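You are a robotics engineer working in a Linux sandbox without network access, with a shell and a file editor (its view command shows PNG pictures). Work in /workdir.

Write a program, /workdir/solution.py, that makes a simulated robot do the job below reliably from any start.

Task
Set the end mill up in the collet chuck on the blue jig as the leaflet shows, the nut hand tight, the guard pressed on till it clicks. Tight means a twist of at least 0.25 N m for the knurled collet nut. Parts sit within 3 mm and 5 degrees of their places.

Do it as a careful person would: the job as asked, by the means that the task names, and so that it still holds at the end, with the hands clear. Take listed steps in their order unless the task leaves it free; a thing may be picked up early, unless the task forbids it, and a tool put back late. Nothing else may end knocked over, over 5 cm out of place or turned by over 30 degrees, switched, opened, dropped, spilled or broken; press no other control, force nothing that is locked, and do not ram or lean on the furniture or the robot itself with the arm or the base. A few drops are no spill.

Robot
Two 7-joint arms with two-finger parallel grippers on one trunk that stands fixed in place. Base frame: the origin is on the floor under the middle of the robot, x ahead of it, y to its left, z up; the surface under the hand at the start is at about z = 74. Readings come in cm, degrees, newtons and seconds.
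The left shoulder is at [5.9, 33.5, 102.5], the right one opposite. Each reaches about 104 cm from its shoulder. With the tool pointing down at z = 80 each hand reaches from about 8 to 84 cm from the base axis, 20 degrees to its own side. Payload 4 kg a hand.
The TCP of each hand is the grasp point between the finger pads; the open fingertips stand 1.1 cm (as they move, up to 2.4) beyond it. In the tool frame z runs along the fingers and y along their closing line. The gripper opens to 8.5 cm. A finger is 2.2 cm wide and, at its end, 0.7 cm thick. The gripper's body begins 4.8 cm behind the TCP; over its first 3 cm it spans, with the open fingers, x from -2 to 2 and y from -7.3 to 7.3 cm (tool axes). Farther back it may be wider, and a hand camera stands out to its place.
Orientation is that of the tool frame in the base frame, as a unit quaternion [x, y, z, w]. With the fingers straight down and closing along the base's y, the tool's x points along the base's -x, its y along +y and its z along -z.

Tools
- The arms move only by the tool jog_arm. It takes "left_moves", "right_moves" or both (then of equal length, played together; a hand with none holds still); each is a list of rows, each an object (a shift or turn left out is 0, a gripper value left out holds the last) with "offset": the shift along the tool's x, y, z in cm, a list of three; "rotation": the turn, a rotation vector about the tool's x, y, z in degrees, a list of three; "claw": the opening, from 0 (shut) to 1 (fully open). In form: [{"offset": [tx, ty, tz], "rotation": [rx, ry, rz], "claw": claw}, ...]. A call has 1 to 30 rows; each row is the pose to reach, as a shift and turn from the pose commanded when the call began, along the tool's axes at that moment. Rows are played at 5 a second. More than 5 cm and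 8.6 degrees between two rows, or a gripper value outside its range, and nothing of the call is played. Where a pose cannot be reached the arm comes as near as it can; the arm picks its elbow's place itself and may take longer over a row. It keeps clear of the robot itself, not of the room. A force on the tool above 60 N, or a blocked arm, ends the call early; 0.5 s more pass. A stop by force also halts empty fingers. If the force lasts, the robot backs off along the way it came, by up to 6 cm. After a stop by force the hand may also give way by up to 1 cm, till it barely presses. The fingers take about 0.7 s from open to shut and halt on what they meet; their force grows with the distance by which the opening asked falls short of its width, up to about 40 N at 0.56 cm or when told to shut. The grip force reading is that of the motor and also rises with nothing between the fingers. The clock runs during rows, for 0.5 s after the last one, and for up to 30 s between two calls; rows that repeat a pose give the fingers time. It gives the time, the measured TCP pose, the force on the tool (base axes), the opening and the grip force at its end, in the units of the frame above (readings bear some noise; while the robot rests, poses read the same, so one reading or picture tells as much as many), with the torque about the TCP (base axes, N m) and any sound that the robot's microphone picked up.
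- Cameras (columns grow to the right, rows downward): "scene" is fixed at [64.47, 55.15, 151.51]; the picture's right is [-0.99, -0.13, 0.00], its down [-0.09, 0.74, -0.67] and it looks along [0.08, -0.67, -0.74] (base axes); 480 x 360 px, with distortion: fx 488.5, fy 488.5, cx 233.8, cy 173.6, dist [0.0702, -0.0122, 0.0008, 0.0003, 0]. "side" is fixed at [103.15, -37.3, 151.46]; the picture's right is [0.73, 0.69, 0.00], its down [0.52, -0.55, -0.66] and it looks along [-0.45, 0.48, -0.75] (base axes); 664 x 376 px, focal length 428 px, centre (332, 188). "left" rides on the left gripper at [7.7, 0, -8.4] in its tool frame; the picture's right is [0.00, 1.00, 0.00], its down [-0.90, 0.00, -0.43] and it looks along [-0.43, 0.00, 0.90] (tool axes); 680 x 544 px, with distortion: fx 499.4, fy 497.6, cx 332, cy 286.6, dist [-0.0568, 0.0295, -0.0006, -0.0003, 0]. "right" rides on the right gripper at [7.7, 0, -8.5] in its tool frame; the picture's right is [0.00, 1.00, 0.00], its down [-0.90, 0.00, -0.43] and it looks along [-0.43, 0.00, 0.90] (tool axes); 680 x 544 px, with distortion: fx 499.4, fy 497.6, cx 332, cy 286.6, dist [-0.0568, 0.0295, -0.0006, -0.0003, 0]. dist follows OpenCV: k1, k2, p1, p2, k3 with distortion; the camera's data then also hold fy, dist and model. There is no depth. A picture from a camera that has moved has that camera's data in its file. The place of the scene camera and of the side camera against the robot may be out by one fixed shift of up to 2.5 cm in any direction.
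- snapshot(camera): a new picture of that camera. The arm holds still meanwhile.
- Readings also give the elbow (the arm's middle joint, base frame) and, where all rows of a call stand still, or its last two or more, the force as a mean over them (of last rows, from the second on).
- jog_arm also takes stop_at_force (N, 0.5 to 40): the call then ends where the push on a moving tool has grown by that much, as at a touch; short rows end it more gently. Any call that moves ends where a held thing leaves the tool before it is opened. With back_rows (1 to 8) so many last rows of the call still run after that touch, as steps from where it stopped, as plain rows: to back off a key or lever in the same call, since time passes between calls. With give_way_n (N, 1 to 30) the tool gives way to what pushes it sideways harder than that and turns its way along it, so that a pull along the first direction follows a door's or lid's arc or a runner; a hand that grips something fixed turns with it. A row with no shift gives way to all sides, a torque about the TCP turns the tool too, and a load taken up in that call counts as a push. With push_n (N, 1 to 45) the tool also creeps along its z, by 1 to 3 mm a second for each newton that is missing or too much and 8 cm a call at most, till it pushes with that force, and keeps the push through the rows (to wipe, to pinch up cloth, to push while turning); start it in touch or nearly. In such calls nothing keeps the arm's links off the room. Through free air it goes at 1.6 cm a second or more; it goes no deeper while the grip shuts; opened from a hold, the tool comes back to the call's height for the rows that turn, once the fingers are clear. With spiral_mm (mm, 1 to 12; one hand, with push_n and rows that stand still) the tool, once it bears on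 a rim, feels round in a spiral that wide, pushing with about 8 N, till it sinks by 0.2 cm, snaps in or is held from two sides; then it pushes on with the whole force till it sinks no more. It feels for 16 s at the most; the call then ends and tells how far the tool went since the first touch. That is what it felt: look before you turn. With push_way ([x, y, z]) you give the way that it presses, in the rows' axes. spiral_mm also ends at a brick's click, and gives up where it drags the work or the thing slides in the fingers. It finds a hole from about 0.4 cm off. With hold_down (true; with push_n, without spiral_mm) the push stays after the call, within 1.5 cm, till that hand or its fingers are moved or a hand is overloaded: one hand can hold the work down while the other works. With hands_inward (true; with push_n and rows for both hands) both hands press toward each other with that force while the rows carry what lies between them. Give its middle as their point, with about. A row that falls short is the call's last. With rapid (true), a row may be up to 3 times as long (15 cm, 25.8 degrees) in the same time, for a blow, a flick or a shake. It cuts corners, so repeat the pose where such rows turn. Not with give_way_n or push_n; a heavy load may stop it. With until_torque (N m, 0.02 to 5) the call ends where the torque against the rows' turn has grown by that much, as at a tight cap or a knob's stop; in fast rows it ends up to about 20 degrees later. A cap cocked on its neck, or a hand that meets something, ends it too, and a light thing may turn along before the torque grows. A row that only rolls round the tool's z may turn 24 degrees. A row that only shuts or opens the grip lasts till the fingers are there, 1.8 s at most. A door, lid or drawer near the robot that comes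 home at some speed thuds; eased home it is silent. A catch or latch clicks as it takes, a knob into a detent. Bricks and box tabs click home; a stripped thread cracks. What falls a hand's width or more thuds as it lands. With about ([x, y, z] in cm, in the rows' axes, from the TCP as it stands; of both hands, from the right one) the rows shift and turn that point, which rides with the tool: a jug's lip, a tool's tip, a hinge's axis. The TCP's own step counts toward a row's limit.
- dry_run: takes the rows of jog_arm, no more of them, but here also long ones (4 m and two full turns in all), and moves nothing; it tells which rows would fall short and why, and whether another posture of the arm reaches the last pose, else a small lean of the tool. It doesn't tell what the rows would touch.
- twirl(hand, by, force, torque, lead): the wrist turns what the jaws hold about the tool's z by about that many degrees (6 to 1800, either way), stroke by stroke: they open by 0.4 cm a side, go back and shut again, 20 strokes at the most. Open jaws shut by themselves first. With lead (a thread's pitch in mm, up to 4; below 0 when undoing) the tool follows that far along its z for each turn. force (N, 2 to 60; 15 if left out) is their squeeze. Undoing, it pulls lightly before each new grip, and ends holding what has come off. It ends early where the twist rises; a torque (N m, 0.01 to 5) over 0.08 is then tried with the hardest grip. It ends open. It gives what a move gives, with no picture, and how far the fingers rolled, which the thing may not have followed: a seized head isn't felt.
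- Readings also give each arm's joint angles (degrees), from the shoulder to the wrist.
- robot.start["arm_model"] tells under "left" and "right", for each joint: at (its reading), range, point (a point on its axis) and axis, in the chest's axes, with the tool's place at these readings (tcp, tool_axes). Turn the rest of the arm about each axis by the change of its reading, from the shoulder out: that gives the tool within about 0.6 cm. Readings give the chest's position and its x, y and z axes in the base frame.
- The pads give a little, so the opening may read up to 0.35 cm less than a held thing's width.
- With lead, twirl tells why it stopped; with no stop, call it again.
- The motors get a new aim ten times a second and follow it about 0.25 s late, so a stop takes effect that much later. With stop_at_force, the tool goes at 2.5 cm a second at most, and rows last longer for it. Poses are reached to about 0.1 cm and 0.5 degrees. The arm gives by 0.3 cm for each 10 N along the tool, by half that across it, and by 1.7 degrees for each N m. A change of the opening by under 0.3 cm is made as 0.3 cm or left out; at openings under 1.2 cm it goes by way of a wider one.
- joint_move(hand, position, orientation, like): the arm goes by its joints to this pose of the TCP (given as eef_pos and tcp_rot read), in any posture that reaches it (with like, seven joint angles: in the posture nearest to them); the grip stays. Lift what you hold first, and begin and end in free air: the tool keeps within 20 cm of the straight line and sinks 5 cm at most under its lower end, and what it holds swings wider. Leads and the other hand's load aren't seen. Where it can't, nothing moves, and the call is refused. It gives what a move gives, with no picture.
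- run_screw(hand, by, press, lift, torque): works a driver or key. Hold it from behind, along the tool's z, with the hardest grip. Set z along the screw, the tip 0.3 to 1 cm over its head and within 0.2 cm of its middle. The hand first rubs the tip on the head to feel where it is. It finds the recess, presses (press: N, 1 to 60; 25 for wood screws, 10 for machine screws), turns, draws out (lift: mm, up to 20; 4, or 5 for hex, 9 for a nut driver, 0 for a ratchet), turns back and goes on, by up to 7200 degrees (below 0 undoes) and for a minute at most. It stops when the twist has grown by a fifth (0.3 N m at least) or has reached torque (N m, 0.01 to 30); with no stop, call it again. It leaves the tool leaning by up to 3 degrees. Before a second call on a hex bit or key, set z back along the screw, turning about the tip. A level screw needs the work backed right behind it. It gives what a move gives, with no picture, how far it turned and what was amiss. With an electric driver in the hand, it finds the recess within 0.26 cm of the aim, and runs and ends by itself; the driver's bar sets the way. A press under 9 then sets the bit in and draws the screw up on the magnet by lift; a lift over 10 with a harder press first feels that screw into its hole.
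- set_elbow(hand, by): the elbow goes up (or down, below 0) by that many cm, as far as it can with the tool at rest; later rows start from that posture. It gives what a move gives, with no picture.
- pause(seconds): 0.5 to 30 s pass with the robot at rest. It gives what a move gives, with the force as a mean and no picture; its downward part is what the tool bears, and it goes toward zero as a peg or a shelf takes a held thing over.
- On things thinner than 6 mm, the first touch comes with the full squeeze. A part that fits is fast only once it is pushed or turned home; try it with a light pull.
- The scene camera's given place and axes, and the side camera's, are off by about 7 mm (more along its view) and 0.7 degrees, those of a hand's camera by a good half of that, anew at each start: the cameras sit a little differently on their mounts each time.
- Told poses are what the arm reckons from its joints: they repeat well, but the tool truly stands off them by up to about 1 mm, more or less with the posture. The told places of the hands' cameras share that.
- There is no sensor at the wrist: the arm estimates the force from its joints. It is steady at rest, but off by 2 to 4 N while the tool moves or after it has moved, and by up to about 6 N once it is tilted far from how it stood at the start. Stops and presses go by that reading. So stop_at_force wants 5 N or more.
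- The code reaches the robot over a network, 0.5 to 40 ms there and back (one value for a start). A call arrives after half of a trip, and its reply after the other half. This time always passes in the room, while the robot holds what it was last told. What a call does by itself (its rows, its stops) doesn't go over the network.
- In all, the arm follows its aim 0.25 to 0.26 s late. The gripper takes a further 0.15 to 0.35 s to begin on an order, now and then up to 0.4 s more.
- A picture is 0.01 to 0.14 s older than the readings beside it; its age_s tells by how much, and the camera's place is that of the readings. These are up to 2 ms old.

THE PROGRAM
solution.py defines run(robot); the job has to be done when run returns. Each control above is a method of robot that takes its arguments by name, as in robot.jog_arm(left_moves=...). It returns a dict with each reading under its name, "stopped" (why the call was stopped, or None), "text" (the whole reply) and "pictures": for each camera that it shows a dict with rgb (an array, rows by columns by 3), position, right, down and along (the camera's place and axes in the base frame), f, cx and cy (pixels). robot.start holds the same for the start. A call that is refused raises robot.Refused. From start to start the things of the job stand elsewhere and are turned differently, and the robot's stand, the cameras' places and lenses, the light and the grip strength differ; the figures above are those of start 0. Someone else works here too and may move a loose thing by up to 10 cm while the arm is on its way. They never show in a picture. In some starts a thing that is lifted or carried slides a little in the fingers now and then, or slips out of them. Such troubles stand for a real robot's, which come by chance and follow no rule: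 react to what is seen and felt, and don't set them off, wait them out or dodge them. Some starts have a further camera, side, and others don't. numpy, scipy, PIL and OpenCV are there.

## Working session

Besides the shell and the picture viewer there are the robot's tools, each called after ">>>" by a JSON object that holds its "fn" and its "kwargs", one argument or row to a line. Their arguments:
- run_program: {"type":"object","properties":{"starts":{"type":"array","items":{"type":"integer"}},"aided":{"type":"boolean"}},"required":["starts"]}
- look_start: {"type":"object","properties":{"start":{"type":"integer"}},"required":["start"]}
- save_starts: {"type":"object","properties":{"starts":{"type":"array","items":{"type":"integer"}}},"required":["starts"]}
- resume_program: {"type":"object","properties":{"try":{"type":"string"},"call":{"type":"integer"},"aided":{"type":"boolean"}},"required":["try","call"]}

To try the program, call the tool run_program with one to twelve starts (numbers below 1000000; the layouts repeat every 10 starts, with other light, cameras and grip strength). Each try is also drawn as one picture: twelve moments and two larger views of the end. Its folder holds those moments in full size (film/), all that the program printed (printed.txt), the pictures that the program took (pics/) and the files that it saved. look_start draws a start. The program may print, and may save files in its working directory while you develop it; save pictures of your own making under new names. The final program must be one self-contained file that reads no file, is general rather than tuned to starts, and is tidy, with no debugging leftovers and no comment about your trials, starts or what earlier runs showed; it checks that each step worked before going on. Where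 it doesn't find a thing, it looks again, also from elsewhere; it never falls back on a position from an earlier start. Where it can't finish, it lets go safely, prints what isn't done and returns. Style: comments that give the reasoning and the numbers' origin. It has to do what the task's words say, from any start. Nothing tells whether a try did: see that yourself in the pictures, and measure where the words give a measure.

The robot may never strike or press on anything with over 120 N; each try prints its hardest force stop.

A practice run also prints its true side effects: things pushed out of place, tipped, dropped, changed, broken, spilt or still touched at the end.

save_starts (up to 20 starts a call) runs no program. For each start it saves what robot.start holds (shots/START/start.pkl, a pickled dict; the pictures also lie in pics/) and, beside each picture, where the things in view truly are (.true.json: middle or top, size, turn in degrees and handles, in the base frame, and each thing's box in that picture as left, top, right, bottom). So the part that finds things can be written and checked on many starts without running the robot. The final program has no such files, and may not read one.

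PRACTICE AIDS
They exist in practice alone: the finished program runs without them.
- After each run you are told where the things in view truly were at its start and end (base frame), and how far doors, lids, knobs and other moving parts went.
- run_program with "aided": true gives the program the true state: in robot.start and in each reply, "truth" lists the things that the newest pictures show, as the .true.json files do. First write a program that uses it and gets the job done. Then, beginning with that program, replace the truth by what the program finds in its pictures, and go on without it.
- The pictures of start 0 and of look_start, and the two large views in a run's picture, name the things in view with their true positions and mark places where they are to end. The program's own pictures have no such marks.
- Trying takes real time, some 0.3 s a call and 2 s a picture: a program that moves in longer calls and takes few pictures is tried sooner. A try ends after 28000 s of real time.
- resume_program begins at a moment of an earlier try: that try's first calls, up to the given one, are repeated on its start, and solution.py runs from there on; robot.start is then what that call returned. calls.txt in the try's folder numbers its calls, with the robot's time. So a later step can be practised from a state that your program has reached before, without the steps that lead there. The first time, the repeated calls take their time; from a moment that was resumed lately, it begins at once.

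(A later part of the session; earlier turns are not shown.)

```bash
mkdir -p /workdir/dev; cd /workdir; cat > dev/base.py <<'EOF'
import numpy as np, cv2, pickle
from scipy.spatial.transform import Rotation as Rot

DOWN = Rot.from_quat([0,1,0,0])
def ori(yaw=0., pitch=0., roll=0.):
    """yaw about base z; pitch>0 swings the fingertips forward (away from the camera side)"""
    return Rot.from_euler('z',yaw,degrees=True)*Rot.from_euler('y',-pitch,degrees=True)*Rot.from_euler('x',roll,degrees=True)*DOWN

class Arm:
    def __init__(s, robot, side):
        s.r=robot; s.side=side; s.last=robot.start
        s.sync(robot.start)
    def sync(s, rep):
        s.p=np.array(rep[s.side+'_eef_pos'],float); s.R=Rot.from_quat(rep[s.side+'_tcp_rot'])
    def rows(s,p,R,step=4.0,astep=7.0,claw=None):
        d=s.R.inv().apply(np.array(p,float)-s.p); rv=(s.R.inv()*R).as_rotvec(degrees=True)
        n=max(1,int(np.ceil(max(np.linalg.norm(d)/step,np.linalg.norm(rv)/astep))))
        return d,rv,n
    def go(s,p,R=None,step=4.0,astep=7.0,claw=None,hold=0,**kw):
        R=s.R if R is None else R
        p=np.array(p,float)
        while True:
            d,rv,n=s.rows(p,R,step,astep)
            m=min(n,30-hold)
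            rows=[{'offset':(d*(i+1)/n).tolist(),'rotation':(rv*(i+1)/n).tolist()} for i in range(m)]
            if claw is not None:
                for r in rows: r['claw']=claw
            if m==n: rows+= [dict(rows[-1])]*hold
            rep=s.r.jog_arm(**{s.side+'_moves':rows},**kw)
            s.last=rep
            if rep['stopped']:
                s.sync(rep); print('STOP',rep['stopped']); return rep
            s.p=s.p+s.R.apply(d*m/n); s.R=s.R*Rot.from_rotvec(rv*m/n,degrees=True)
            if m==n: return rep
    def show(s,tag=''):
        r=s.last; k=s.side
        Rm=Rot.from_quat(r[k+'_tcp_rot'])
        print(tag,k,'t',r['time_s'],'pos',r[k+'_eef_pos'],'err',np.round(np.array(r[k+'_eef_pos'])-s.p,2),np.round((Rm*s.R.inv()).as_rotvec(degrees=True),2),'F',r[k+'_ft_force'],'M',r[k+'_moment'],'gap',r[k+'_finger_gap'],r[k+'_gripper_force'],'q',r[k+'_joint angles'])
    def snap(s,cam=None):
        rep=s.r.snapshot(camera=cam or s.side)
        return rep
EOF
cat > dev/e1.py <<'EOF'
def run(robot):
    L=Arm(robot,'left'); R=Arm(robot,'right')
    rep=L.go([50,30,110],ori(0,0)); L.show()
    print(rep['text']); print(rep.keys(), rep['pictures'].keys())
    for p,o in [([68,3,100],ori(0,30)),([74,10,96],ori(0,35)),([74,-5,96],ori(0,35)),([76,12,88],ori(0,35)),([76,3,89],ori(0,35)),([76,-7,89],ori(0,35)),
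        ([71,3,95],ori(0,0)),([71,3,89],ori(0,0)),([66,3,89],ori(0,-20)),([69,-11.5,87],ori(0,0)),([69,-17.5,88],ori(0,0)),([70,-23.5,87],ori(0,0)),([62,-17,82],ori(0,35)),([59.6,-6.4,81],ori(0,0))]:
        R.go(p,o); R.show()
        rep=R.snap()
    print(rep['text']); print(rep.keys(), rep['pictures'].keys())
    R.go([50,-22,105],ori(0,0))
    for p,o in [([75,21,98],ori(0,0)),([75,21,92],ori(0,0)),([68,21,88],ori(0,40))]:
        L.go(p,o); L.show(); L.snap()
EOF
cat dev/base.py dev/e1.py > solution.py
```

```text
(no output)
```

>>> {"fn": "run_program", "kwargs": {
  "starts": [0],
  "aided": true
}}

```text
start 0: the program ran to its end; ended at 35 s after 36 calls; force stops 0; side effects: none; picture: runs/002_start0/film.png
truly, at the start (base frame, cm): taper holder middle [74.9, 21.2, 81.8], turned -26.0 degrees; collet middle [68.7, -11.5, 77.3], turned -83.0 degrees; long end mill middle [69.5, -17.4, 78.8], turned -83.0 degrees; knurled collet nut middle [59.6, -6.4, 75.3], turned -118.0 degrees; tip guard middle [70.2, -23.4, 77.2], turned -83.0 degrees; collet block middle [69.5, -17.4, 75.3], turned -83.0 degrees; holder stand middle [74.9, 21.2, 78.4], turned -61.0 degrees
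truly, at the end (base frame, cm): taper holder middle [74.9, 21.2, 81.8], turned -26.0 degrees; collet middle [64.5, -4.3, 75.0], turned -167.0 degrees; long end mill middle [68.2, -12.5, 78.8], turned -111.0 degrees; knurled collet nut middle [59.6, -6.5, 75.3], turned -119.0 degrees; tip guard middle [68.1, -18.5, 77.2], turned -78.0 degrees; holder stand middle [74.9, 21.2, 78.4], turned -61.0 degrees; collet block middle [68.2, -12.5, 75.3], turned -92.0 degrees; leaflet middle [100.8, -0.4, 87.3], turned -101.0 degrees
2.1, 117.7]
 right t 10.4 pos [75.96, 3.17, 88.96] err [-0.04  0.17 -0.04] [0.01 0.09 0.36] F [0.8, -0.9, 0.4] M [0.21, 0.1, 0.28] gap 8.51 0.1 q [19.9, 60.6, -38.4, 56.6, 68.4, 54.7, 111.8]
 right t 11.8 pos [75.96, -6.89, 88.97] err [-0.04  0.11 -0.03] [ 0.01 -0.02  0.36] F [1.5, 0.9, 0.8] M [-0.17, 0.37, -0.19] gap 8.51 0.1 q [7.8, 54.6, -39.1, 71.7, 70.8, 46.6, 110.1]
 right t 14.0 pos [72.04, 0.73, 93.63] err [ 1.04 -2.27 -1.37] [ 0.23 -8.26  0.23] F [1.6, -1.4, 0.5] M [0.24, 0.38, 0.12] gap 8.51 0.1 q [28.4, 73.1, -46.8, 1.4, 50.3, 98.7, 151.6]
 right t 15.8 pos [72.81, 0.77, 87.63] err [ 1.81 -2.23 -1.37] [ 0.   -8.02  0.23] F [1.2, -0.6, 1.7] M [0.07, 0.4, -0.04] gap 8.51 0.1 q [23.7, 73.6, -46.7, 15.4, 49.1, 88.9, 145.5]
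 right t 16.9 pos [71.75, 0.63, 87.52] err [ 5.75 -2.37 -1.48] [  0.27 -24.36   0.19] F [0.5, -0.4, 0.5] M [0.08, 0.08, 0.02] gap 8.51 0.0 q [26.9, 77.1, -46.3, 3.8, 47.7, 96.3, 150.8]
 right t 18.9 pos [75.23, -13.8, 86.78] err [ 6.23 -2.3  -0.22] [  0.23 -24.35   0.  ] F [2.0, 0.9, 0.4] M [-0.19, 0.28, -0.07] gap 8.51 0.1 q [-1.0, 57.2, -44.2, 67.7, 58.9, 52.6, 127.5]
 right t 20.1 pos [74.88, -19.8, 87.73] err [ 5.88 -2.3  -0.27] [  0.23 -24.35  -0.12] F [2.2, 0.4, 0.6] M [-0.02, 0.28, -0.07] gap 8.51 0.1 q [-8.8, 55.0, -46.6, 72.5, 59.1, 50.9, 130.7]
 right t 21.1 pos [76.19, -25.76, 87.1] err [ 6.19 -2.26  0.1 ] [  0.35 -24.24   0.  ] F [0.6, 0.4, 1.7] M [-0.04, 0.11, 0.0] gap 8.51 0.1 q [-15.0, 56.1, -47.5, 72.0, 58.1, 49.4, 137.3]
 right t 24.0 pos [71.24, -19.48, 79.96] err [ 9.24 -2.48 -2.04] [  0.29 -25.    -0.15] F [2.5, -2.5, 7.2] M [-0.27, 0.32, 0.08] gap 8.51 1.4 q [-0.6, 60.8, -28.9, 112.5, 152.0, 59.8, 30.7]
 right t 26.4 pos [70.02, -10.99, 78.36] err [10.42 -4.59 -2.64] [ -0.23 -25.54  -1.27] F [5.1, -23.8, 10.8] M [1.9, 0.28, 0.56] gap 8.45 0.1 q [4.3, 58.3, -36.8, 82.0, 71.2, 41.5, 104.7]
taken
dict_keys(['stopped', 'text', 'taken', 'truth', 'pictures']) dict_keys(['right'])
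 left t 31.1 pos [73.44, 21.5, 98.66] err [-1.56  0.5   0.66] [ 0.   -0.23  0.  ] F [-1.2, 1.1, 0.3] M [-0.22, 0.25, 0.1] gap 8.51 0.1 q [9.4, 68.3, -25.1, 1.1, 24.9, 110.5, 170.1]
 left t 32.4 pos [73.45, 21.5, 92.66] err [-1.55  0.5   0.66] [ 0.   -0.11  0.  ] F [-1.0, -1.1, -0.8] M [0.2, 0.07, 0.07] gap 8.51 0.2 q [5.5, 62.6, -20.8, 26.3, 18.4, 92.4, 165.5]
 left t 35.1 pos [66.43, 21.6, 88.74] err [-1.57  0.6   0.74] [-0.15 -0.35  0.07] F [0.8, 1.4, -0.4] M [0.13, 0.19, -0.52] gap 8.51 0.1 q [31.9, 34.7, 23.5, 110.5, 45.2, -3.1, 117.0]
```

```bash
cd /workdir/runs/002_start0; head -50 printed.txt | cut -c1-300; cat calls.txt | head -20; ls . pics film
```

```text
 left t 1.2 pos [50.01, 30.02, 110.07] err [0.01 0.02 0.07] [-0.23 -0.11 -0.11] F [-1.2, -0.4, 0.2] M [0.12, 0.08, -0.17] gap 8.51 0.1 q [-18.8, 20.8, -34.1, 74.5, 11.3, 87.9, 166.2]
time_s: 1.2
left_eef_pos: [50.01, 30.02, 110.07]
left_tcp_rot: [0.001, 1.0, -0.002, 0.001]
left_ft_force: [-1.2, -0.4, 0.2]
left_moment: [0.12, 0.08, -0.17]
left_finger_gap: 8.51
left_gripper_force: 0.1
left_joint angles: [-18.8, 20.8, -34.1, 74.5, 11.3, 87.9, 166.2]
left_elbow: [19.59, 38.29, 141.9]
right_eef_pos: [49.47, -22.6, 102.11]
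right_tcp_rot: [0.002, 1.0, 0.001, 0.001]
right_ft_force: [0.3, 0.5, 0.4]
right_moment: [0.12, -0.01, 0.1]
right_finger_gap: 8.51
right_gripper_force: 0.0
right_joint angles: [-24.8, 33.5, -64.4, 84.9, 30.2, 80.5, 139.1]
right_elbow: [26.31, -43.39, 137.89]
left joints allow a turn about the tool's z of: [10.0, -360.0]
chest position: [0.01, 0.01, 102.48]
chest axes: [[1.0, 0.0, 0.0], [0.0, 1.0, 0.0], [0.0, 0.0, 1.0]]
dict_keys(['stopped', 'text', 'time_s', 'left_eef_pos', 'left_tcp_rot', 'left_ft_force', 'left_moment', 'left_finger_gap', 'left_gripper_force', 'left_joint angles', 'left_elbow', 'right_eef_pos', 'right_tcp_rot', 'right_ft_force', 'right_moment', 'right_finger_gap', 'right_gripper_force', 'right_jo
 right t 3.3 pos [67.97, 3.0, 100.01] err [-0.03 -0.    0.01] [-0.08  0.45 -0.14] F [1.2, -0.6, 1.0] M [-0.18, 0.12, -0.18] gap 8.51 0.0 q [19.4, 49.0, -44.2, 58.6, 58.3, 68.1, 116.9]
 right t 4.5 pos [73.95, 10.06, 95.94] err [-0.05  0.06 -0.06] [-0.07  0.34  0.22] F [0.7, 1.5, 1.6] M [-0.15, 0.18, -0.01] gap 8.51 0.1 q [29.2, 61.2, -40.2, 40.4, 64.6, 67.1, 119.0]
 right t 6.1 pos [73.94, -4.96, 96.03] err [-0.06  0.04  0.03] [ 0.04 -0.02  0.25] F [2.3, -0.6, 0.0] M [-0.12, 0.28, -0.08] gap 8.51 0.1 q [9.0, 49.5, -42.8, 69.1, 65.7, 54.0, 114.5]
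 right t 8.5 pos [75.96, 12.04, 88.12] err [-0.04  0.04  0.12] [0.01 0.09 0.36] F [2.2, 0.1, 0.8] M [-0.01, 0.31, -0.18] gap 8.51 0.1 q [31.5, 69.1, -37.4, 36.0, 65.8, 62.1, 117.7]
 right t 10.4 pos [75.96, 3.17, 88.96] err [-0.04  0.17 -0.04] [0.01 0.09 0.36] F [0.8, -0.9, 0.4] M [0.21, 0.1, 0.28] gap 8.51 0.1 q [19.9, 60.6, -38.4, 56.6, 68.4, 54.7, 111.8]
 right t 11.8 pos [75.96, -6.89, 88.97] err [-0.04  0.11 -0.03] [ 0.01 -0.02  0.36] F [1.5, 0.9, 0.8] M [-0.17, 0.37, -0.19] gap 8.51 0.1 q [7.8, 54.6, -39.1, 71.7, 70.8, 46.6, 110.1]
 right t 14.0 pos [72.04, 0.73, 93.63] err [ 1.04 -2.27 -1.37] [ 0.23 -8.26  0.23] F [1.6, -1.4, 0.5] M [0.24, 0.38, 0.12] gap 8.51 0.1 q [28.4, 73.1, -46.8, 1.4, 50.3, 98.7, 151.6]
 right t 15.8 pos [72.81, 0.77, 87.63] err [ 1.81 -2.23 -1.37] [ 0.   -8.02  0.23] F [1.2, -0.6, 1.7] M [0.07, 0.4, -0.04] gap 8.51 0.1 q [23.7, 73.6, -46.7, 15.4, 49.1, 88.9, 145.5]
 right t 16.9 pos [71.75, 0.63, 87.52] err [ 5.75 -2.37 -1.48] [  0.27 -24.36   0.19] F [0.5, -0.4, 0.5] M [0.08, 0.08, 0.02] gap 8.51 0.0 q [26.9, 77.1, -46.3, 3.8, 47.7, 96.3, 150.8]
 right t 18.9 pos [75.23, -13.8, 86.78] err [ 6.23 -2.3  -0.22] [  0.23 -24.35   0.  ] F [2.0, 0.9, 0.4] M [-0.19, 0.28, -0.07] gap 8.51 0.1 q [-1.0, 57.2, -44.2, 67.7, 58.9, 52.6, 127.5]
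 right t 20.1 pos [74.88, -19.8, 87.73] err [ 5.88 -2.3  -0.27] [  0.23 -24.35  -0.12] F [2.2, 0.4, 0.6] M [-0.02, 0.28, -0.07] gap 8.51 0.1 q [-8.8, 55.0, -46.6, 72.5, 59.1, 50.9, 130.7]
 right t 21.1 pos [76.19, -25.76, 87.1] err [ 6.19 -2.26  0.1 ] [  0.35 -24.24   0.  ] F [0.6, 0.4, 1.7] M [-0.04, 0.11, 0.0] gap 8.51 0.1 q [-15.0, 56.1, -47.5, 72.0, 58.1, 49.4, 137.3]
 right t 24.0 pos [71.24, -19.48, 79.96] err [ 9.24 -2.48 -2.04] [  0.29 -25.    -0.15] F [2.5, -2.5, 7.2] M [-0.27, 0.32, 0.08] gap 8.51 1.4 q [-0.6, 60.8, -28.9, 112.5, 152.0, 59.8, 30.7]
 right t 26.4 pos [70.02, -10.99, 78.36] err [10.42 -4.59 -2.64] [ -0.23 -25.54  -1.27] F [5.1, -23.8, 10.8] M [1.9, 0.28, 0.56] gap 8.45 0.1 q [4.3, 58.3, -36.8, 82.0, 71.2, 41.5, 104.7]
taken
dict_keys(['stopped', 'text', 'taken', 'truth', 'pictures']) dict_keys(['right'])
 left t 31.1 pos [73.44, 21.5, 98.66] err [-1.56  0.5   0.66] [ 0.   -0.23  0.  ] F [-1.2, 1.1, 0.3] M [-0.22, 0.25, 0.1] gap 8.51 0.1 q [9.4, 68.3, -25.1, 1.1, 24.9, 110.5, 170.1]
 left t 32.4 pos [73.45, 21.5, 92.66] err [-1.55  0.5   0.66] [ 0.   -0.11  0.  ] F [-1.0, -1.1, -0.8] M [0.2, 0.07, 0.07] gap 8.51 0.2 q [5.5, 62.6, -20.8, 26.3, 18.4, 92.4, 165.5]
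 left t 35.1 pos [66.43, 21.6, 88.74] err [-1.57  0.6   0.74] [-0.15 -0.35  0.07] F [0.8, 1.4, -0.4] M [0.13, 0.19, -0.52] gap 8.51 0.1 q [31.9, 34.7, 23.5, 110.5, 45.2, -3.1, 117.0]
1 1.2 s jog_arm
2 3.3 s jog_arm
3 3.4 s snapshot
4 4.5 s jog_arm
5 4.6 s snapshot
6 6.1 s jog_arm
7 6.1 s snapshot
8 8.5 s jog_arm
9 8.5 s snapshot
10 10.4 s jog_arm
11 10.4 s snapshot
12 11.8 s jog_arm
13 11.8 s snapshot
14 14.0 s jog_arm
15 14.1 s snapshot
16 15.8 s jog_arm
17 15.9 s snapshot
18 16.9 s jog_arm
19 16.9 s snapshot
20 18.9 s jog_arm
.:
calls.txt
film
film.png
pics
printed.txt
solution.py

film:
00_0s.png
01_6s.png
02_6s.png
03_12s.png
04_12s.png
05_17s.png
06_17s.png
07_24s.png
08_24s.png
09_31s.png
10_31s.png
11_35s.png

pics:
000_left.json
000_left.png
000_right.json
000_right.png
000_scene.json
000_scene.png
000_side.json
000_side.png
003_right.json
003_right.png
005_right.json
005_right.png
008_right.json
008_right.png
010_right.json
010_right.png
012_right.json
012_right.png
015_right.json
015_right.png
017_right.json
017_right.png
019_right.json
019_right.png
022_right.json
022_right.png
024_right.json
024_right.png
026_right.json
026_right.png
028_right.json
028_right.png
031_right.json
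031_right.png
033_right.json
033_right.png
037_left.json
037_left.png
039_left.json
039_left.png
041_left.json
041_left.png
```

```bash
cd /workdir; cat > dev/mont.py <<'EOF'
import sys,cv2,numpy as np
out=sys.argv[1]; cols=int(sys.argv[2]); sc=float(sys.argv[3]); fs=sys.argv[4:]
ims=[]
for f in fs:
    im=cv2.imread(f); im=cv2.resize(im,None,fx=sc,fy=sc,interpolation=cv2.INTER_CUBIC if sc>1 else cv2.INTER_AREA)
    lab='/'.join(p for p in f.split('/') if p not in('pics','runs','workdir',''))
    cv2.putText(im,lab[-34:],(3,14),0,0.45,(0,0,255),1); ims.append(im)
h=max(i.shape[0] for i in ims); w=max(i.shape[1] for i in ims)
ims=[cv2.copyMakeBorder(i,0,h-i.shape[0],0,w-i.shape[1],0) for i in ims]
while len(ims)%cols: ims.append(np.zeros_like(ims[0]))
cv2.imwrite(out,np.vstack([np.hstack(ims[i:i+cols]) for i in range(0,len(ims),cols)]))
EOF
P=runs/002_start0/pics; python3 dev/mont.py /tmp/a.png 2 1.4 $P/005_right.png $P/008_right.png $P/010_right.png $P/003_right.png;  python3 dev/mont.py /tmp/b.png 3 1 $P/0{17,19,22,24,26,28}_right.png $P/0{37,39,41}_left.png
```

```text
(no output)
```

View /tmp/a.png

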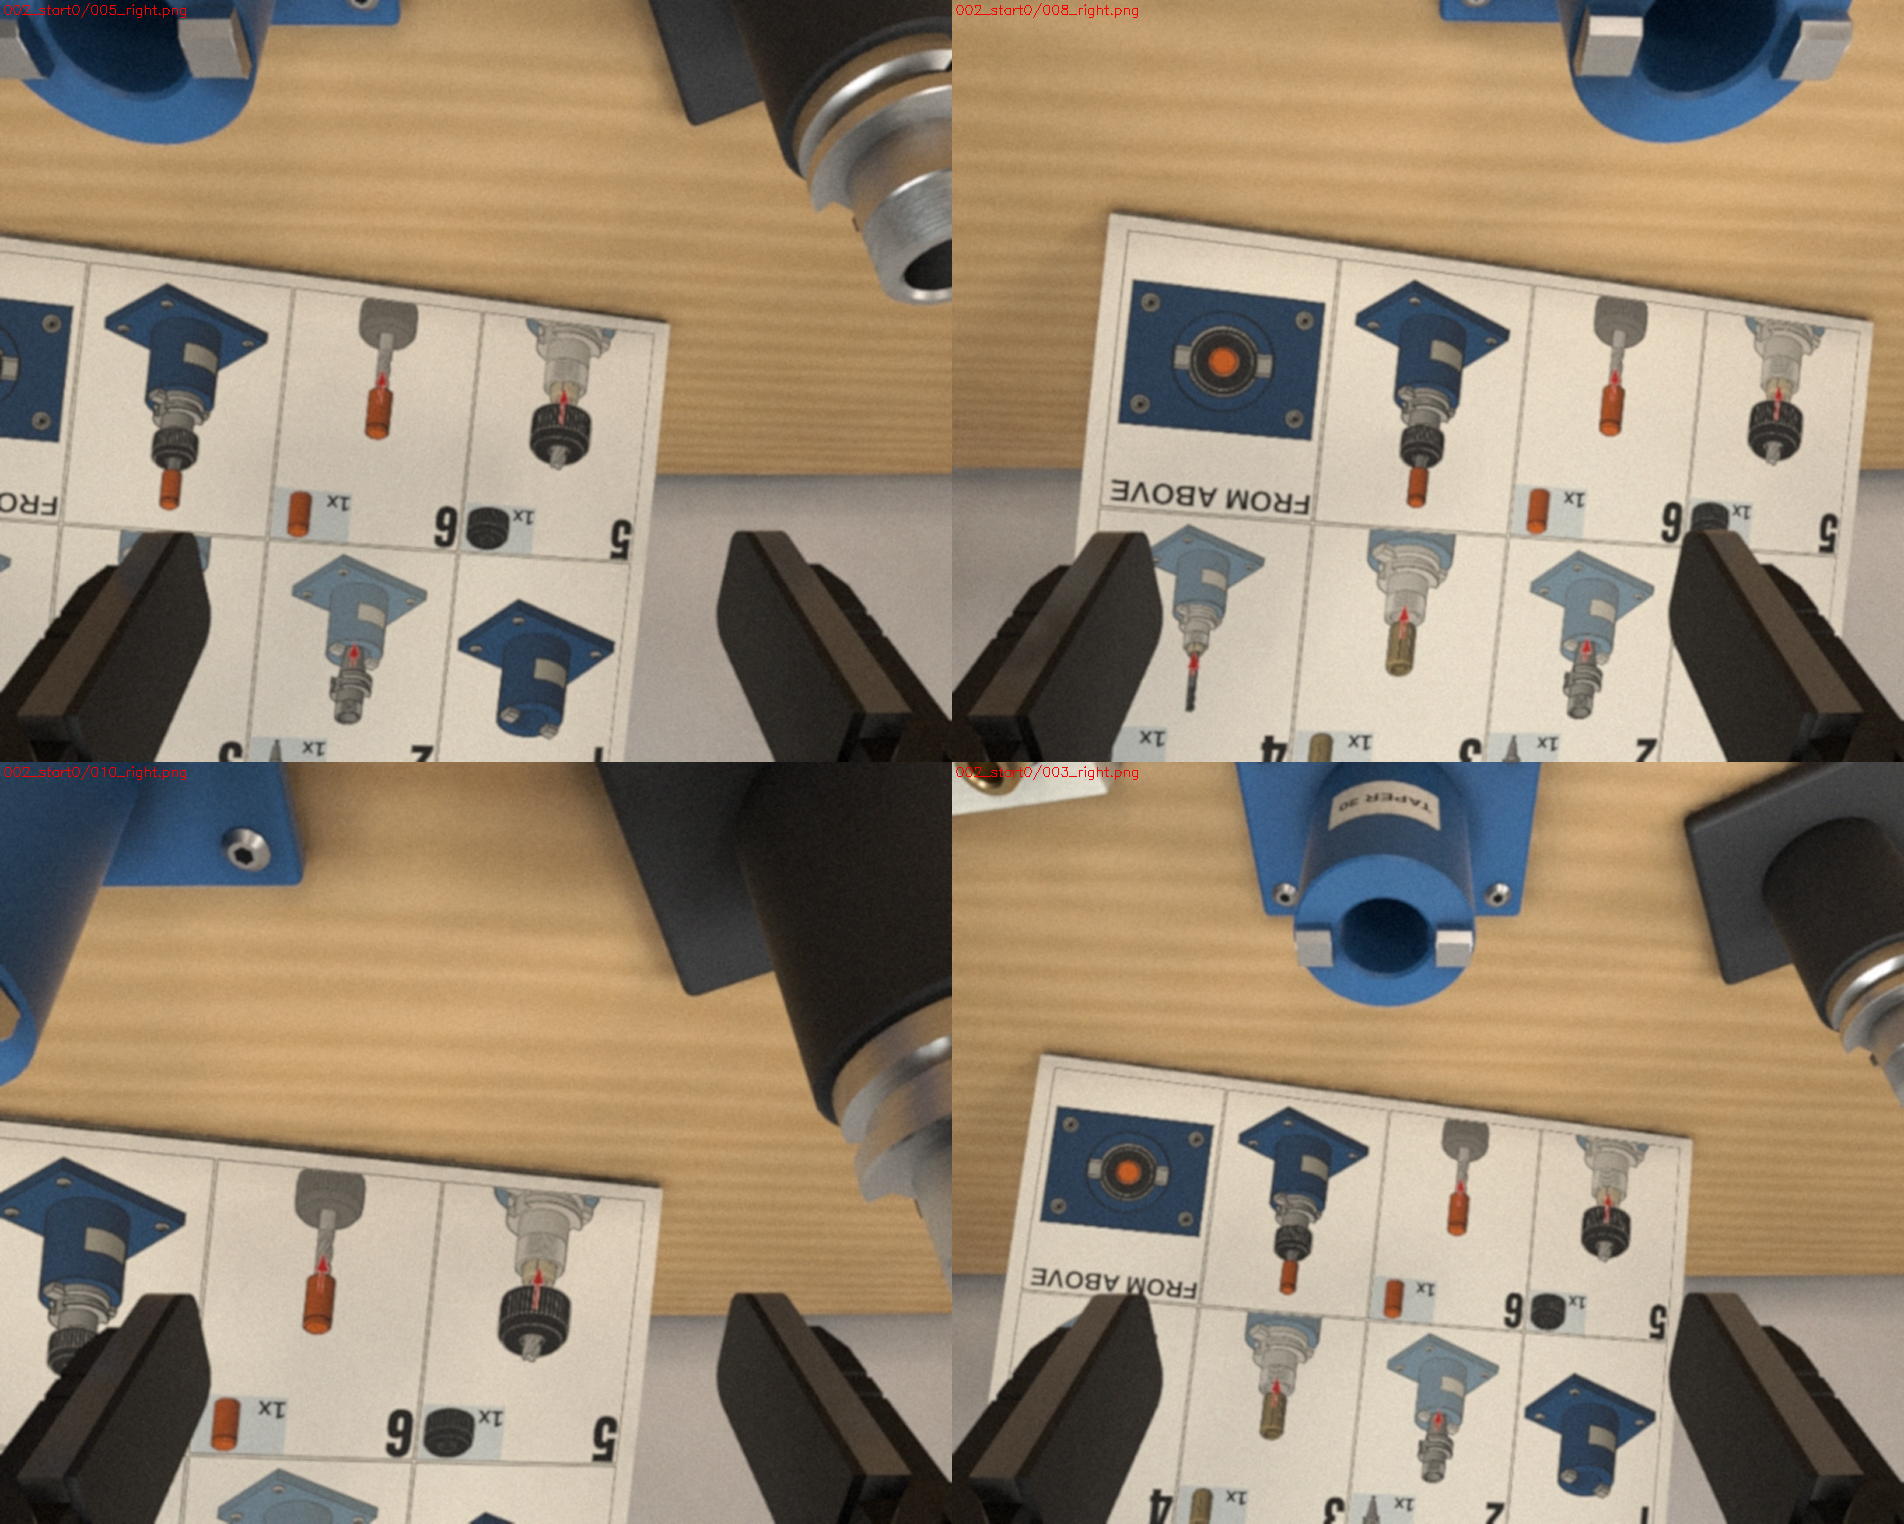

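View /tmp/b.png

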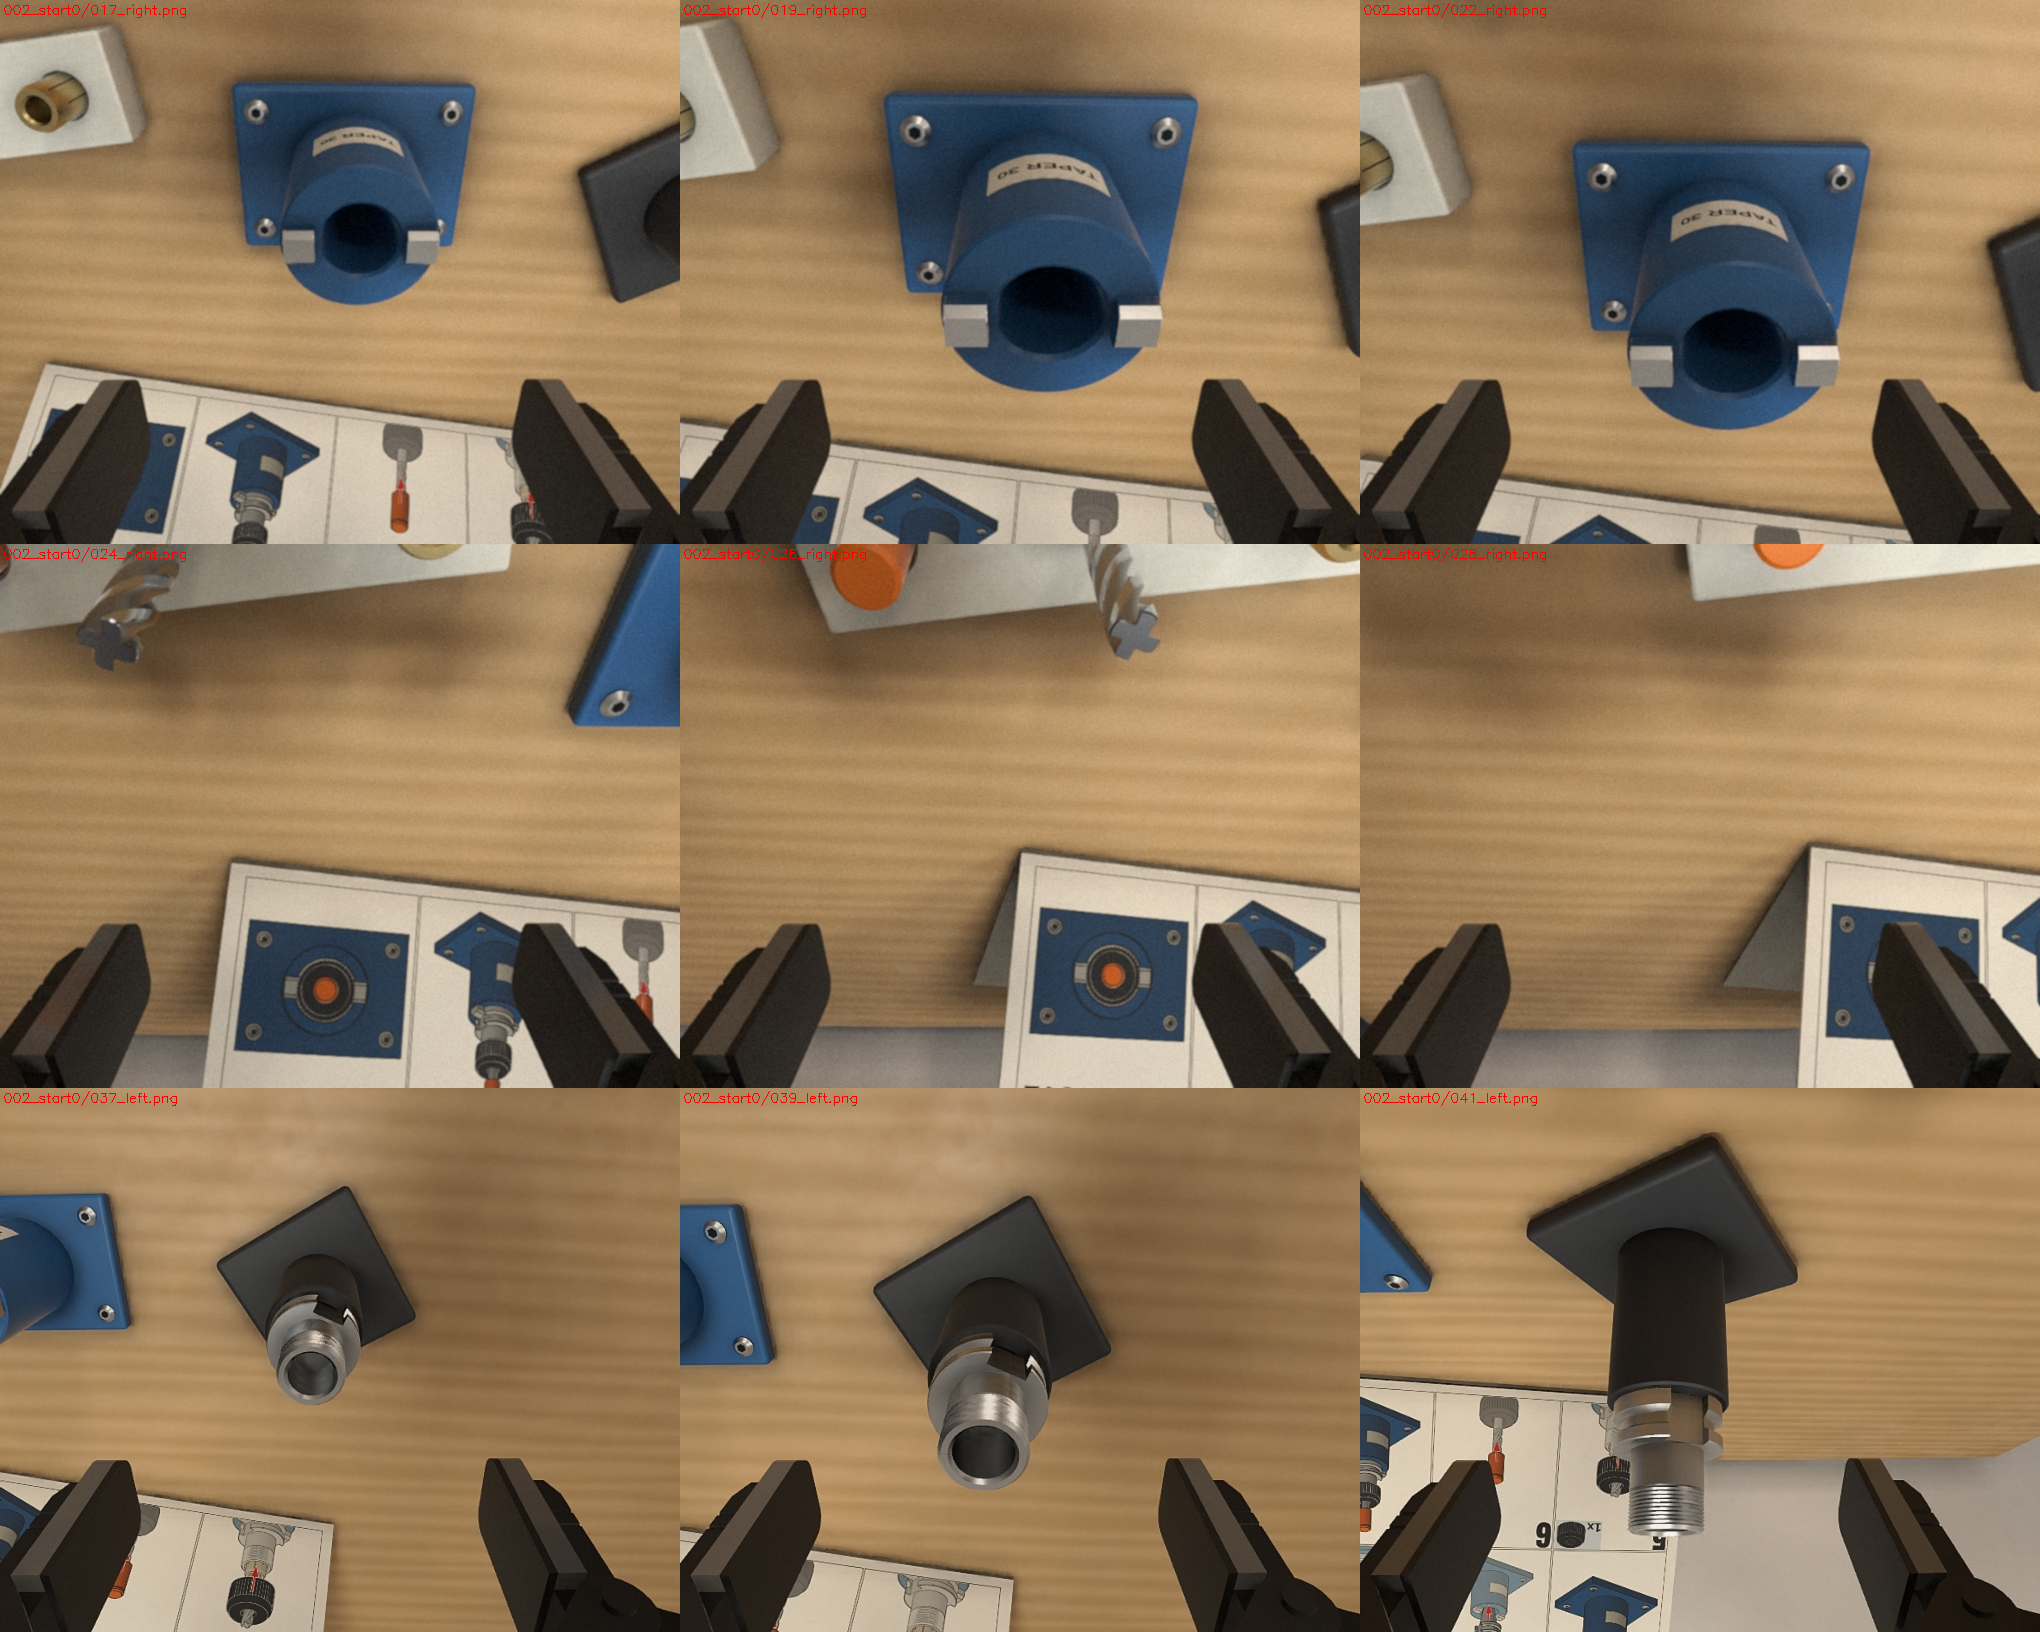

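```bash
cd /workdir; cat > dev/geo.py <<'EOF'
import numpy as np, cv2, json, pickle
def load(path):
    d=json.load(open(path.replace('.png','.json')))
    d={k:(np.array(v,float) if isinstance(v,list) else v) for k,v in d.items()}
    d['rgb']=cv2.imread(path)[:,:,::-1].copy()
    return d
def KD(c):
    return np.array([[c['f'],0,c['cx']],[0,c.get('fy',c['f']),c['cy']],[0,0,1.]]), np.array(c.get('dist',np.zeros(5)),float)
def proj(c,P):
    P=np.asarray(P,float); sh=P.shape[:-1]
    Q=(P.reshape(-1,3)-c['position'])@np.array([c['right'],c['down'],c['along']]).T
    K,D=KD(c); x=Q[:,0]/Q[:,2]; y=Q[:,1]/Q[:,2]; r2=x*x+y*y
    k=1+D[0]*r2+D[1]*r2*r2+D[4]*r2**3
    xd=x*k+2*D[2]*x*y+D[3]*(r2+2*x*x); yd=y*k+D[2]*(r2+2*y*y)+2*D[3]*x*y
    return np.stack([K[0,0]*xd+K[0,2],K[1,1]*yd+K[1,2]],-1).reshape(sh+(2,))
def ray(c,uv):
    K,D=KD(c); uv=np.asarray(uv,float); sh=uv.shape[:-1]
    n=cv2.undistortPoints(uv.reshape(-1,1,2),K,D).reshape(-1,2)
    d=n[:,:1]*c['right']+n[:,1:]*c['down']+c['along']
    return d.reshape(sh+(3,))
def onz(c,uv,z):
    d=ray(c,uv); t=(z-c['position'][2])/d[...,2]
    return c['position']+d*t[...,None]
def tri(obs):
    A=np.zeros((3,3)); b=np.zeros(3)
    for c,uv in obs:
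        d=ray(c,uv); d=d/np.linalg.norm(d); M=np.eye(3)-np.outer(d,d); A+=M; b+=M@c['position']
    return np.linalg.solve(A,b)
EOF
python3 - <<'EOF'
import sys; sys.path.insert(0,'dev')
from geo import *
P='runs/002_start0/pics/'
a=load(P+'017_right.png'); b=load(P+'019_right.png'); c=load(P+'022_right.png'); d=load(P+'003_right.png')
print('key L',tri([(a,(298,249)),(b,(286,332)),(d,((1314-952)/1.4,(948-762)/1.4))]))
print('key R',tri([(a,(423,249)),(b,(460,333)),(d,((1454-952)/1.4,(949-762)/1.4))]))
print('hole',tri([(a,(360,238)),(b,(372,310)),(d,((1385-952)/1.4,(936-762)/1.4))]))
for s in range(10):
  out=[]
  for s2 in (s,s+10):
    S=pickle.load(open(f'shots/{s2}/start.pkl','rb'))
    for cam in ('scene','side'):
        c=S['pictures'][cam]; hsv=cv2.cvtColor(np.array(c['rgb']),cv2.COLOR_RGB2HSV)
        m=((hsv[...,0]>95)&(hsv[...,0]<120)&(hsv[...,1]>120)&(hsv[...,2]>60)).astype(np.uint8)
        m=cv2.morphologyEx(m,cv2.MORPH_CLOSE,np.ones((5,5)))
        n,l,st,ce=cv2.connectedComponentsWithStats(m)
        for i in np.argsort(-st[1:,4])+1:
            p=onz(c,ce[i],77.0)
            if 55<p[0]<82 and abs(p[1])<15 and st[i,4]>200: out.append(p[:2]); break
  m=np.median(out,0); print(s,m.round(1),np.std(out,0).round(1),'dL',np.hypot(m[0]-6,m[1]-33).round(1),'dR',np.hypot(m[0]-6,m[1]+33).round(1))
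EOF
```

```text
key L [72.81787038 -0.56200375 83.58747471]
key R [72.54483321  4.3120332  83.99888909]
hole [72.70676821  1.92783821 82.86145032]
0 [72.1  2.4] [0.5 1.3] dL 72.8 dR 75.0
1 [72.2  3.4] [0.7 1.3] dL 72.5 dR 75.6
2 [71.9  0.6] [0.4 0.6] dL 73.4 dR 73.9
3 [74.9  3.2] [1.  2.2] dL 75.1 dR 77.8
4 [74.2  1.5] [1.5 0.5] dL 75.1 dR 76.4
5 [73.4  2.4] [1.2 1.1] dL 74.0 dR 76.1
6 [73.4  3.2] [0.5 1.3] dL 73.6 dR 76.5
7 [73.2  2.4] [0.8 1.6] dL 73.8 dR 76.0
8 [73.5  1.8] [0.9 1.4] dL 74.3 dR 75.9
9 [72.7  3.3] [0.6 1.5] dL 73.0 dR 75.9
```

```bash
cd /workdir
cat > dev/base.py <<'EOF'
import numpy as np, cv2, pickle
from scipy.spatial.transform import Rotation as Rot
np.set_printoptions(suppress=True,precision=2,linewidth=200)
def ori(heading, tilt):
    h,t=np.radians([heading,tilt])
    z=np.array([np.sin(t)*np.cos(h),np.sin(t)*np.sin(h),-np.cos(t)]); y=np.array([np.sin(h),-np.cos(h),0])
    return Rot.from_matrix(np.column_stack([np.cross(y,z),y,z]))
CAM=np.array([7.7,0,-8.45]); LOOK=np.array([-0.43,0,0.903])
def view(target,dist,heading,tilt):
    R=ori(heading,tilt); return np.array(target,float)-R.apply(CAM+LOOK*dist),R
LOG=[]
class Arm:
    def __init__(s, robot, side):
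        s.r=robot; s.side=side; s.sync(robot.start)
    def sync(s, rep):
        s.last=rep; s.p=np.array(rep[s.side+'_eef_pos'],float); s.R=Rot.from_quat(rep[s.side+'_tcp_rot'])
        s.F=np.array(rep[s.side+'_ft_force']); s.gap=rep[s.side+'_finger_gap']
    def jog(s,rows,**kw):
        rep=s.r.jog_arm(**{s.side+'_moves':rows},**kw); s.sync(rep)
        extra=[l for l in rep['text'].split('\n') if not l.startswith(('left_','right_','time_s','chest','left joints','right joints'))]
        if extra or rep['stopped']: print('   >>',rep['stopped'],extra)
        return rep
    def go(s,p,R=None,step=4.0,astep=7.0,claw=None,hold=0,**kw):
        R=s.R if R is None else R
        p=np.array(p,float); s.aim=(p,R)
        while True:
            d=s.R.inv().apply(p-s.p); rv=(s.R.inv()*R).as_rotvec(degrees=True)
            n=max(1,int(np.ceil(max(np.linalg.norm(d)/step,np.linalg.norm(rv)/astep))))
            m=min(n,30-hold)
            rows=[{'offset':(d*(i+1)/n).tolist(),'rotation':(rv*(i+1)/n).tolist()} for i in range(m)]
            if claw is not None:
                for r in rows: r['claw']=claw
            if m==n: rows+= [dict(rows[-1])]*hold
            rep=s.jog(rows,**kw)
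            if m==n or rep['stopped']: return rep
    def claw(s,gap,hold=3):
        return s.jog([{'claw':min(1,max(0,gap/8.5))}]*hold)
    def flip(s):
        s.jog([{'rotation':[0,0,-22*(i+1)]} for i in range(7)])
    def show(s,tag=''):
        r=s.last; k=s.side
        p,R=getattr(s,'aim',(s.p,s.R))
        print(tag,k[0],'t',r['time_s'],'p',s.p,'e',s.p-p,(s.R*R.inv()).as_rotvec(degrees=True),'F',s.F,'M',r[k+'_moment'],'g',s.gap,r[k+'_gripper_force'],'q',np.round(r[k+'_joint angles']).astype(int))
    def snap(s,cam=None,tag=''):
        rep=s.r.snapshot(camera=cam or s.side)
        c=dict(rep['pictures'][cam or s.side]); c.update(tcp=s.p.copy(),quat=s.R.as_quat(),gap=s.gap,side=cam or s.side,tag=tag,truth=rep.get('truth'))
        LOG.append(c); return c
EOF
cat > dev/e1.py <<'EOF'
def run(robot):
    L=Arm(robot,'left'); R=Arm(robot,'right')
    L.snap(tag='home'); R.snap(tag='home')
    L.flip(); R.flip(); L.show(); R.show()
    PL=([48,32,104],ori(-10,30)); PR=([48,-32,104],ori(10,30))
    L.go(*PL); R.go(*PR); L.show(); R.show()
    J=[72.7,1.9,80]
    for A,sg,park in((R,1,PR),(L,-1,PL)):
        for d,h,t in [(30,25,35),(22,25,35),(22,-10,35),(22,65,35),(24,25,55),(26,60,55),(26,-5,55),(20,25,22)]:
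            A.go(*view(J,d,sg*h,t)); A.show(); A.snap(tag='jig')
        if A is R:
            for T,d,h,t,tag in [([69.5,-17.4,78],26,10,30,'block'),([68.7,-11.5,79],18,10,30,'collet'),([69.5,-17.4,82],17,10,30,'mill'),([70.2,-23.4,79],18,10,30,'guard'),
                ([69.5,-17.4,80],25,7,70,'blockside'),([68.7,-11.5,80],20,7,65,'collet'),([59.6,-6.4,76],16,20,30,'nut'),([59.6,-6.4,77],20,20,62,'nut')]:
                A.go(*view(T,d,h,t)); A.show(); A.snap(tag=tag)
        else:
            for T,d,h,t,tag in [([74.9,21.2,86],26,-10,30,'holder'),([74.9,21.2,88],16,-10,30,'holder'),([74.9,21.2,86],22,-10,60,'holder'),([74.9,21.2,85],21,-26,85,'holder'),([74.9,21.2,85],21,20,85,'holder')]:
                A.go(*view(T,d,h,t)); A.show(); A.snap(tag=tag)
        A.go(A.p+[-6,0,8]); A.go(*park)
        for g in (6,4.2,3,2,1,0,8.5):
            A.claw(g,5); A.show(); A.snap(tag='gap')
    pickle.dump(LOG,open('log.pkl','wb'))
EOF
cat dev/base.py dev/e1.py > solution.py
```

```text
(no output)
```

>>> {"fn": "run_program", "kwargs": {
  "starts": [0],
  "aided": true
}}

```text
start 0: the program ran to its end; ended at 89 s after 96 calls; force stops 0; side effects: none; picture: runs/003_start0/film.png
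truly, at the start (base frame, cm): taper holder middle [74.9, 21.2, 81.8], turned -26.0 degrees; collet middle [68.7, -11.5, 77.3], turned -83.0 degrees; long end mill middle [69.5, -17.4, 78.8], turned -83.0 degrees; knurled collet nut middle [59.6, -6.4, 75.3], turned -118.0 degrees; tip guard middle [70.2, -23.4, 77.2], turned -83.0 degrees; collet block middle [69.5, -17.4, 75.3], turned -83.0 degrees; holder stand middle [74.9, 21.2, 78.4], turned -61.0 degrees
truly, at the end (base frame, cm): taper holder middle [74.9, 21.2, 81.8], turned -26.0 degrees; collet middle [68.7, -11.5, 77.3], turned -83.0 degrees; long end mill middle [69.5, -17.4, 78.8], turned -83.0 degrees; knurled collet nut middle [59.6, -6.4, 75.3], turned -118.0 degrees; tip guard middle [70.2, -23.4, 77.2], turned -83.0 degrees; holder stand middle [74.9, 21.2, 78.4], turned -61.0 degrees; collet block middle [69.5, -17.4, 75.3], turned -83.0 degrees
0.02] F [ 2.3  0.7 -0.4] M [0.2, 0.31, -0.59] g 8.51 0.0 q [-12  55 -59 116 -39 -47  65]
 l t 49.5 p [67.49 10.86 91.43] e [-0.05  0.03 -0.04] [ 0.13 -0.21  0.06] F [ 1.2 -1.9  0.4] M [0.36, 0.32, -0.15] g 8.51 0.1 q [-31  57 -55  96 -20  13  84]
 l t 52.2 p [62.53  0.98 91.5 ] e [ 0.1  -0.02  0.03] [-0.14  0.17 -0.03] F [ 2.5  3.3 -0.5] M [-0.07, 0.33, -0.63] g 8.51 0.1 q [ 17  54 -52 101 -70 -74  55]
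 l t 54.4 p [70.15  3.05 89.31] e [-0.04 -0.02  0.06] [ 0.05  0.01 -0.06] F [-1.1 -0.6 -1.2] M [0.15, 0.0, -0.11] g 8.51 0.1 q [  -2   68  -77   67 -102  -70  141]
 l t 56.2 p [ 70.36  22.04 100.8 ] e [-0.11  0.06  0.05] [-0.31  0.    0.06] F [ 1.7  0.1 -1.1] M [-0.06, 0.33, -0.37] g 8.51 0.1 q [ -27   55  -83   81 -105  -67  134]
 l t 57.4 p [71.27 21.82 92.68] e [ 0.02 -0.02 -0.1 ] [0.38 0.19 0.24] F [0.9 0.9 0.8] M [0.08, 0.46, -0.23] g 8.51 0.1 q [-26  60 -77  86 -97 -61 128]
 l t 59.1 p [66.03 22.82 93.24] e [-0.    0.06  0.01] [-0.15  0.04 -0.29] F [ 2.2  2.4 -0.3] M [0.02, 0.3, -0.71] g 8.51 0.0 q [-37  65 -77 125 -38 -63  76]
 l t 60.8 p [65.63 25.71 87.28] e [ 0.04 -0.03  0.04] [ 0.   -0.09  0.31] F [ 2.3  1.6 -2. ] M [0.17, -0.38, -0.65] g 8.51 0.0 q [-58 102 -70 124  23 -45  83]
 l t 67.7 p [65.13 17.69 87.18] e [-0.04  0.03 -0.06] [ 0.09 -0.21 -0.12] F [ 0.9  4.2 -1.1] M [0.52, -0.16, -0.86] g 8.51 0.1 q [  23   68  -25  112  -51 -102   16]
 l t 76.3 p [ 48.04  31.89 104.03] e [ 0.04 -0.11  0.03] [ 0.06 -0.28 -0.08] F [ 0.4 -0.3 -0.2] M [0.11, -0.01, -0.19] g 6.05 0.1 q [112   7 126 120 -28  39  40]
 l t 78.3 p [ 48.04  31.89 104.03] e [ 0.04 -0.11  0.03] [ 0.06 -0.28 -0.08] F [ 0.4 -0.4 -0.1] M [0.11, -0.01, -0.18] g 4.22 0.0 q [112   7 126 120 -28  39  40]
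 l t 80.1 p [ 48.04  31.89 104.03] e [ 0.04 -0.11  0.03] [ 0.06 -0.28 -0.08] F [ 0.4 -0.3 -0.1] M [0.1, -0.01, -0.19] g 3.04 0.0 q [112   7 126 120 -28  39  40]
 l t 82.1 p [ 48.04  31.89 104.03] e [ 0.04 -0.11  0.03] [ 0.06 -0.28 -0.08] F [ 0.3 -0.4 -0.2] M [0.11, -0.03, -0.18] g 2.05 0.1 q [112   7 126 120 -28  39  40]
 l t 84.1 p [ 48.04  31.89 104.03] e [ 0.04 -0.11  0.03] [ 0.06 -0.28 -0.08] F [ 0.3 -0.3 -0.1] M [0.1, -0.02, -0.19] g 1.02 0.1 q [112   7 126 120 -28  39  40]
 l t 85.9 p [ 48.04  31.89 104.03] e [ 0.04 -0.11  0.03] [ 0.06 -0.28 -0.08] F [ 0.5 -0.3  0.1] M [0.1, 0.01, -0.19] g 0.0 29.6 q [112   7 126 120 -28  39  40]
 l t 88.5 p [ 48.04  31.89 104.03] e [ 0.04 -0.11  0.03] [ 0.06 -0.28 -0.08] F [ 0.4 -0.2  0.1] M [0.1, 0.0, -0.19] g 8.51 0.1 q [112   7 126 120 -28  39  40]
```

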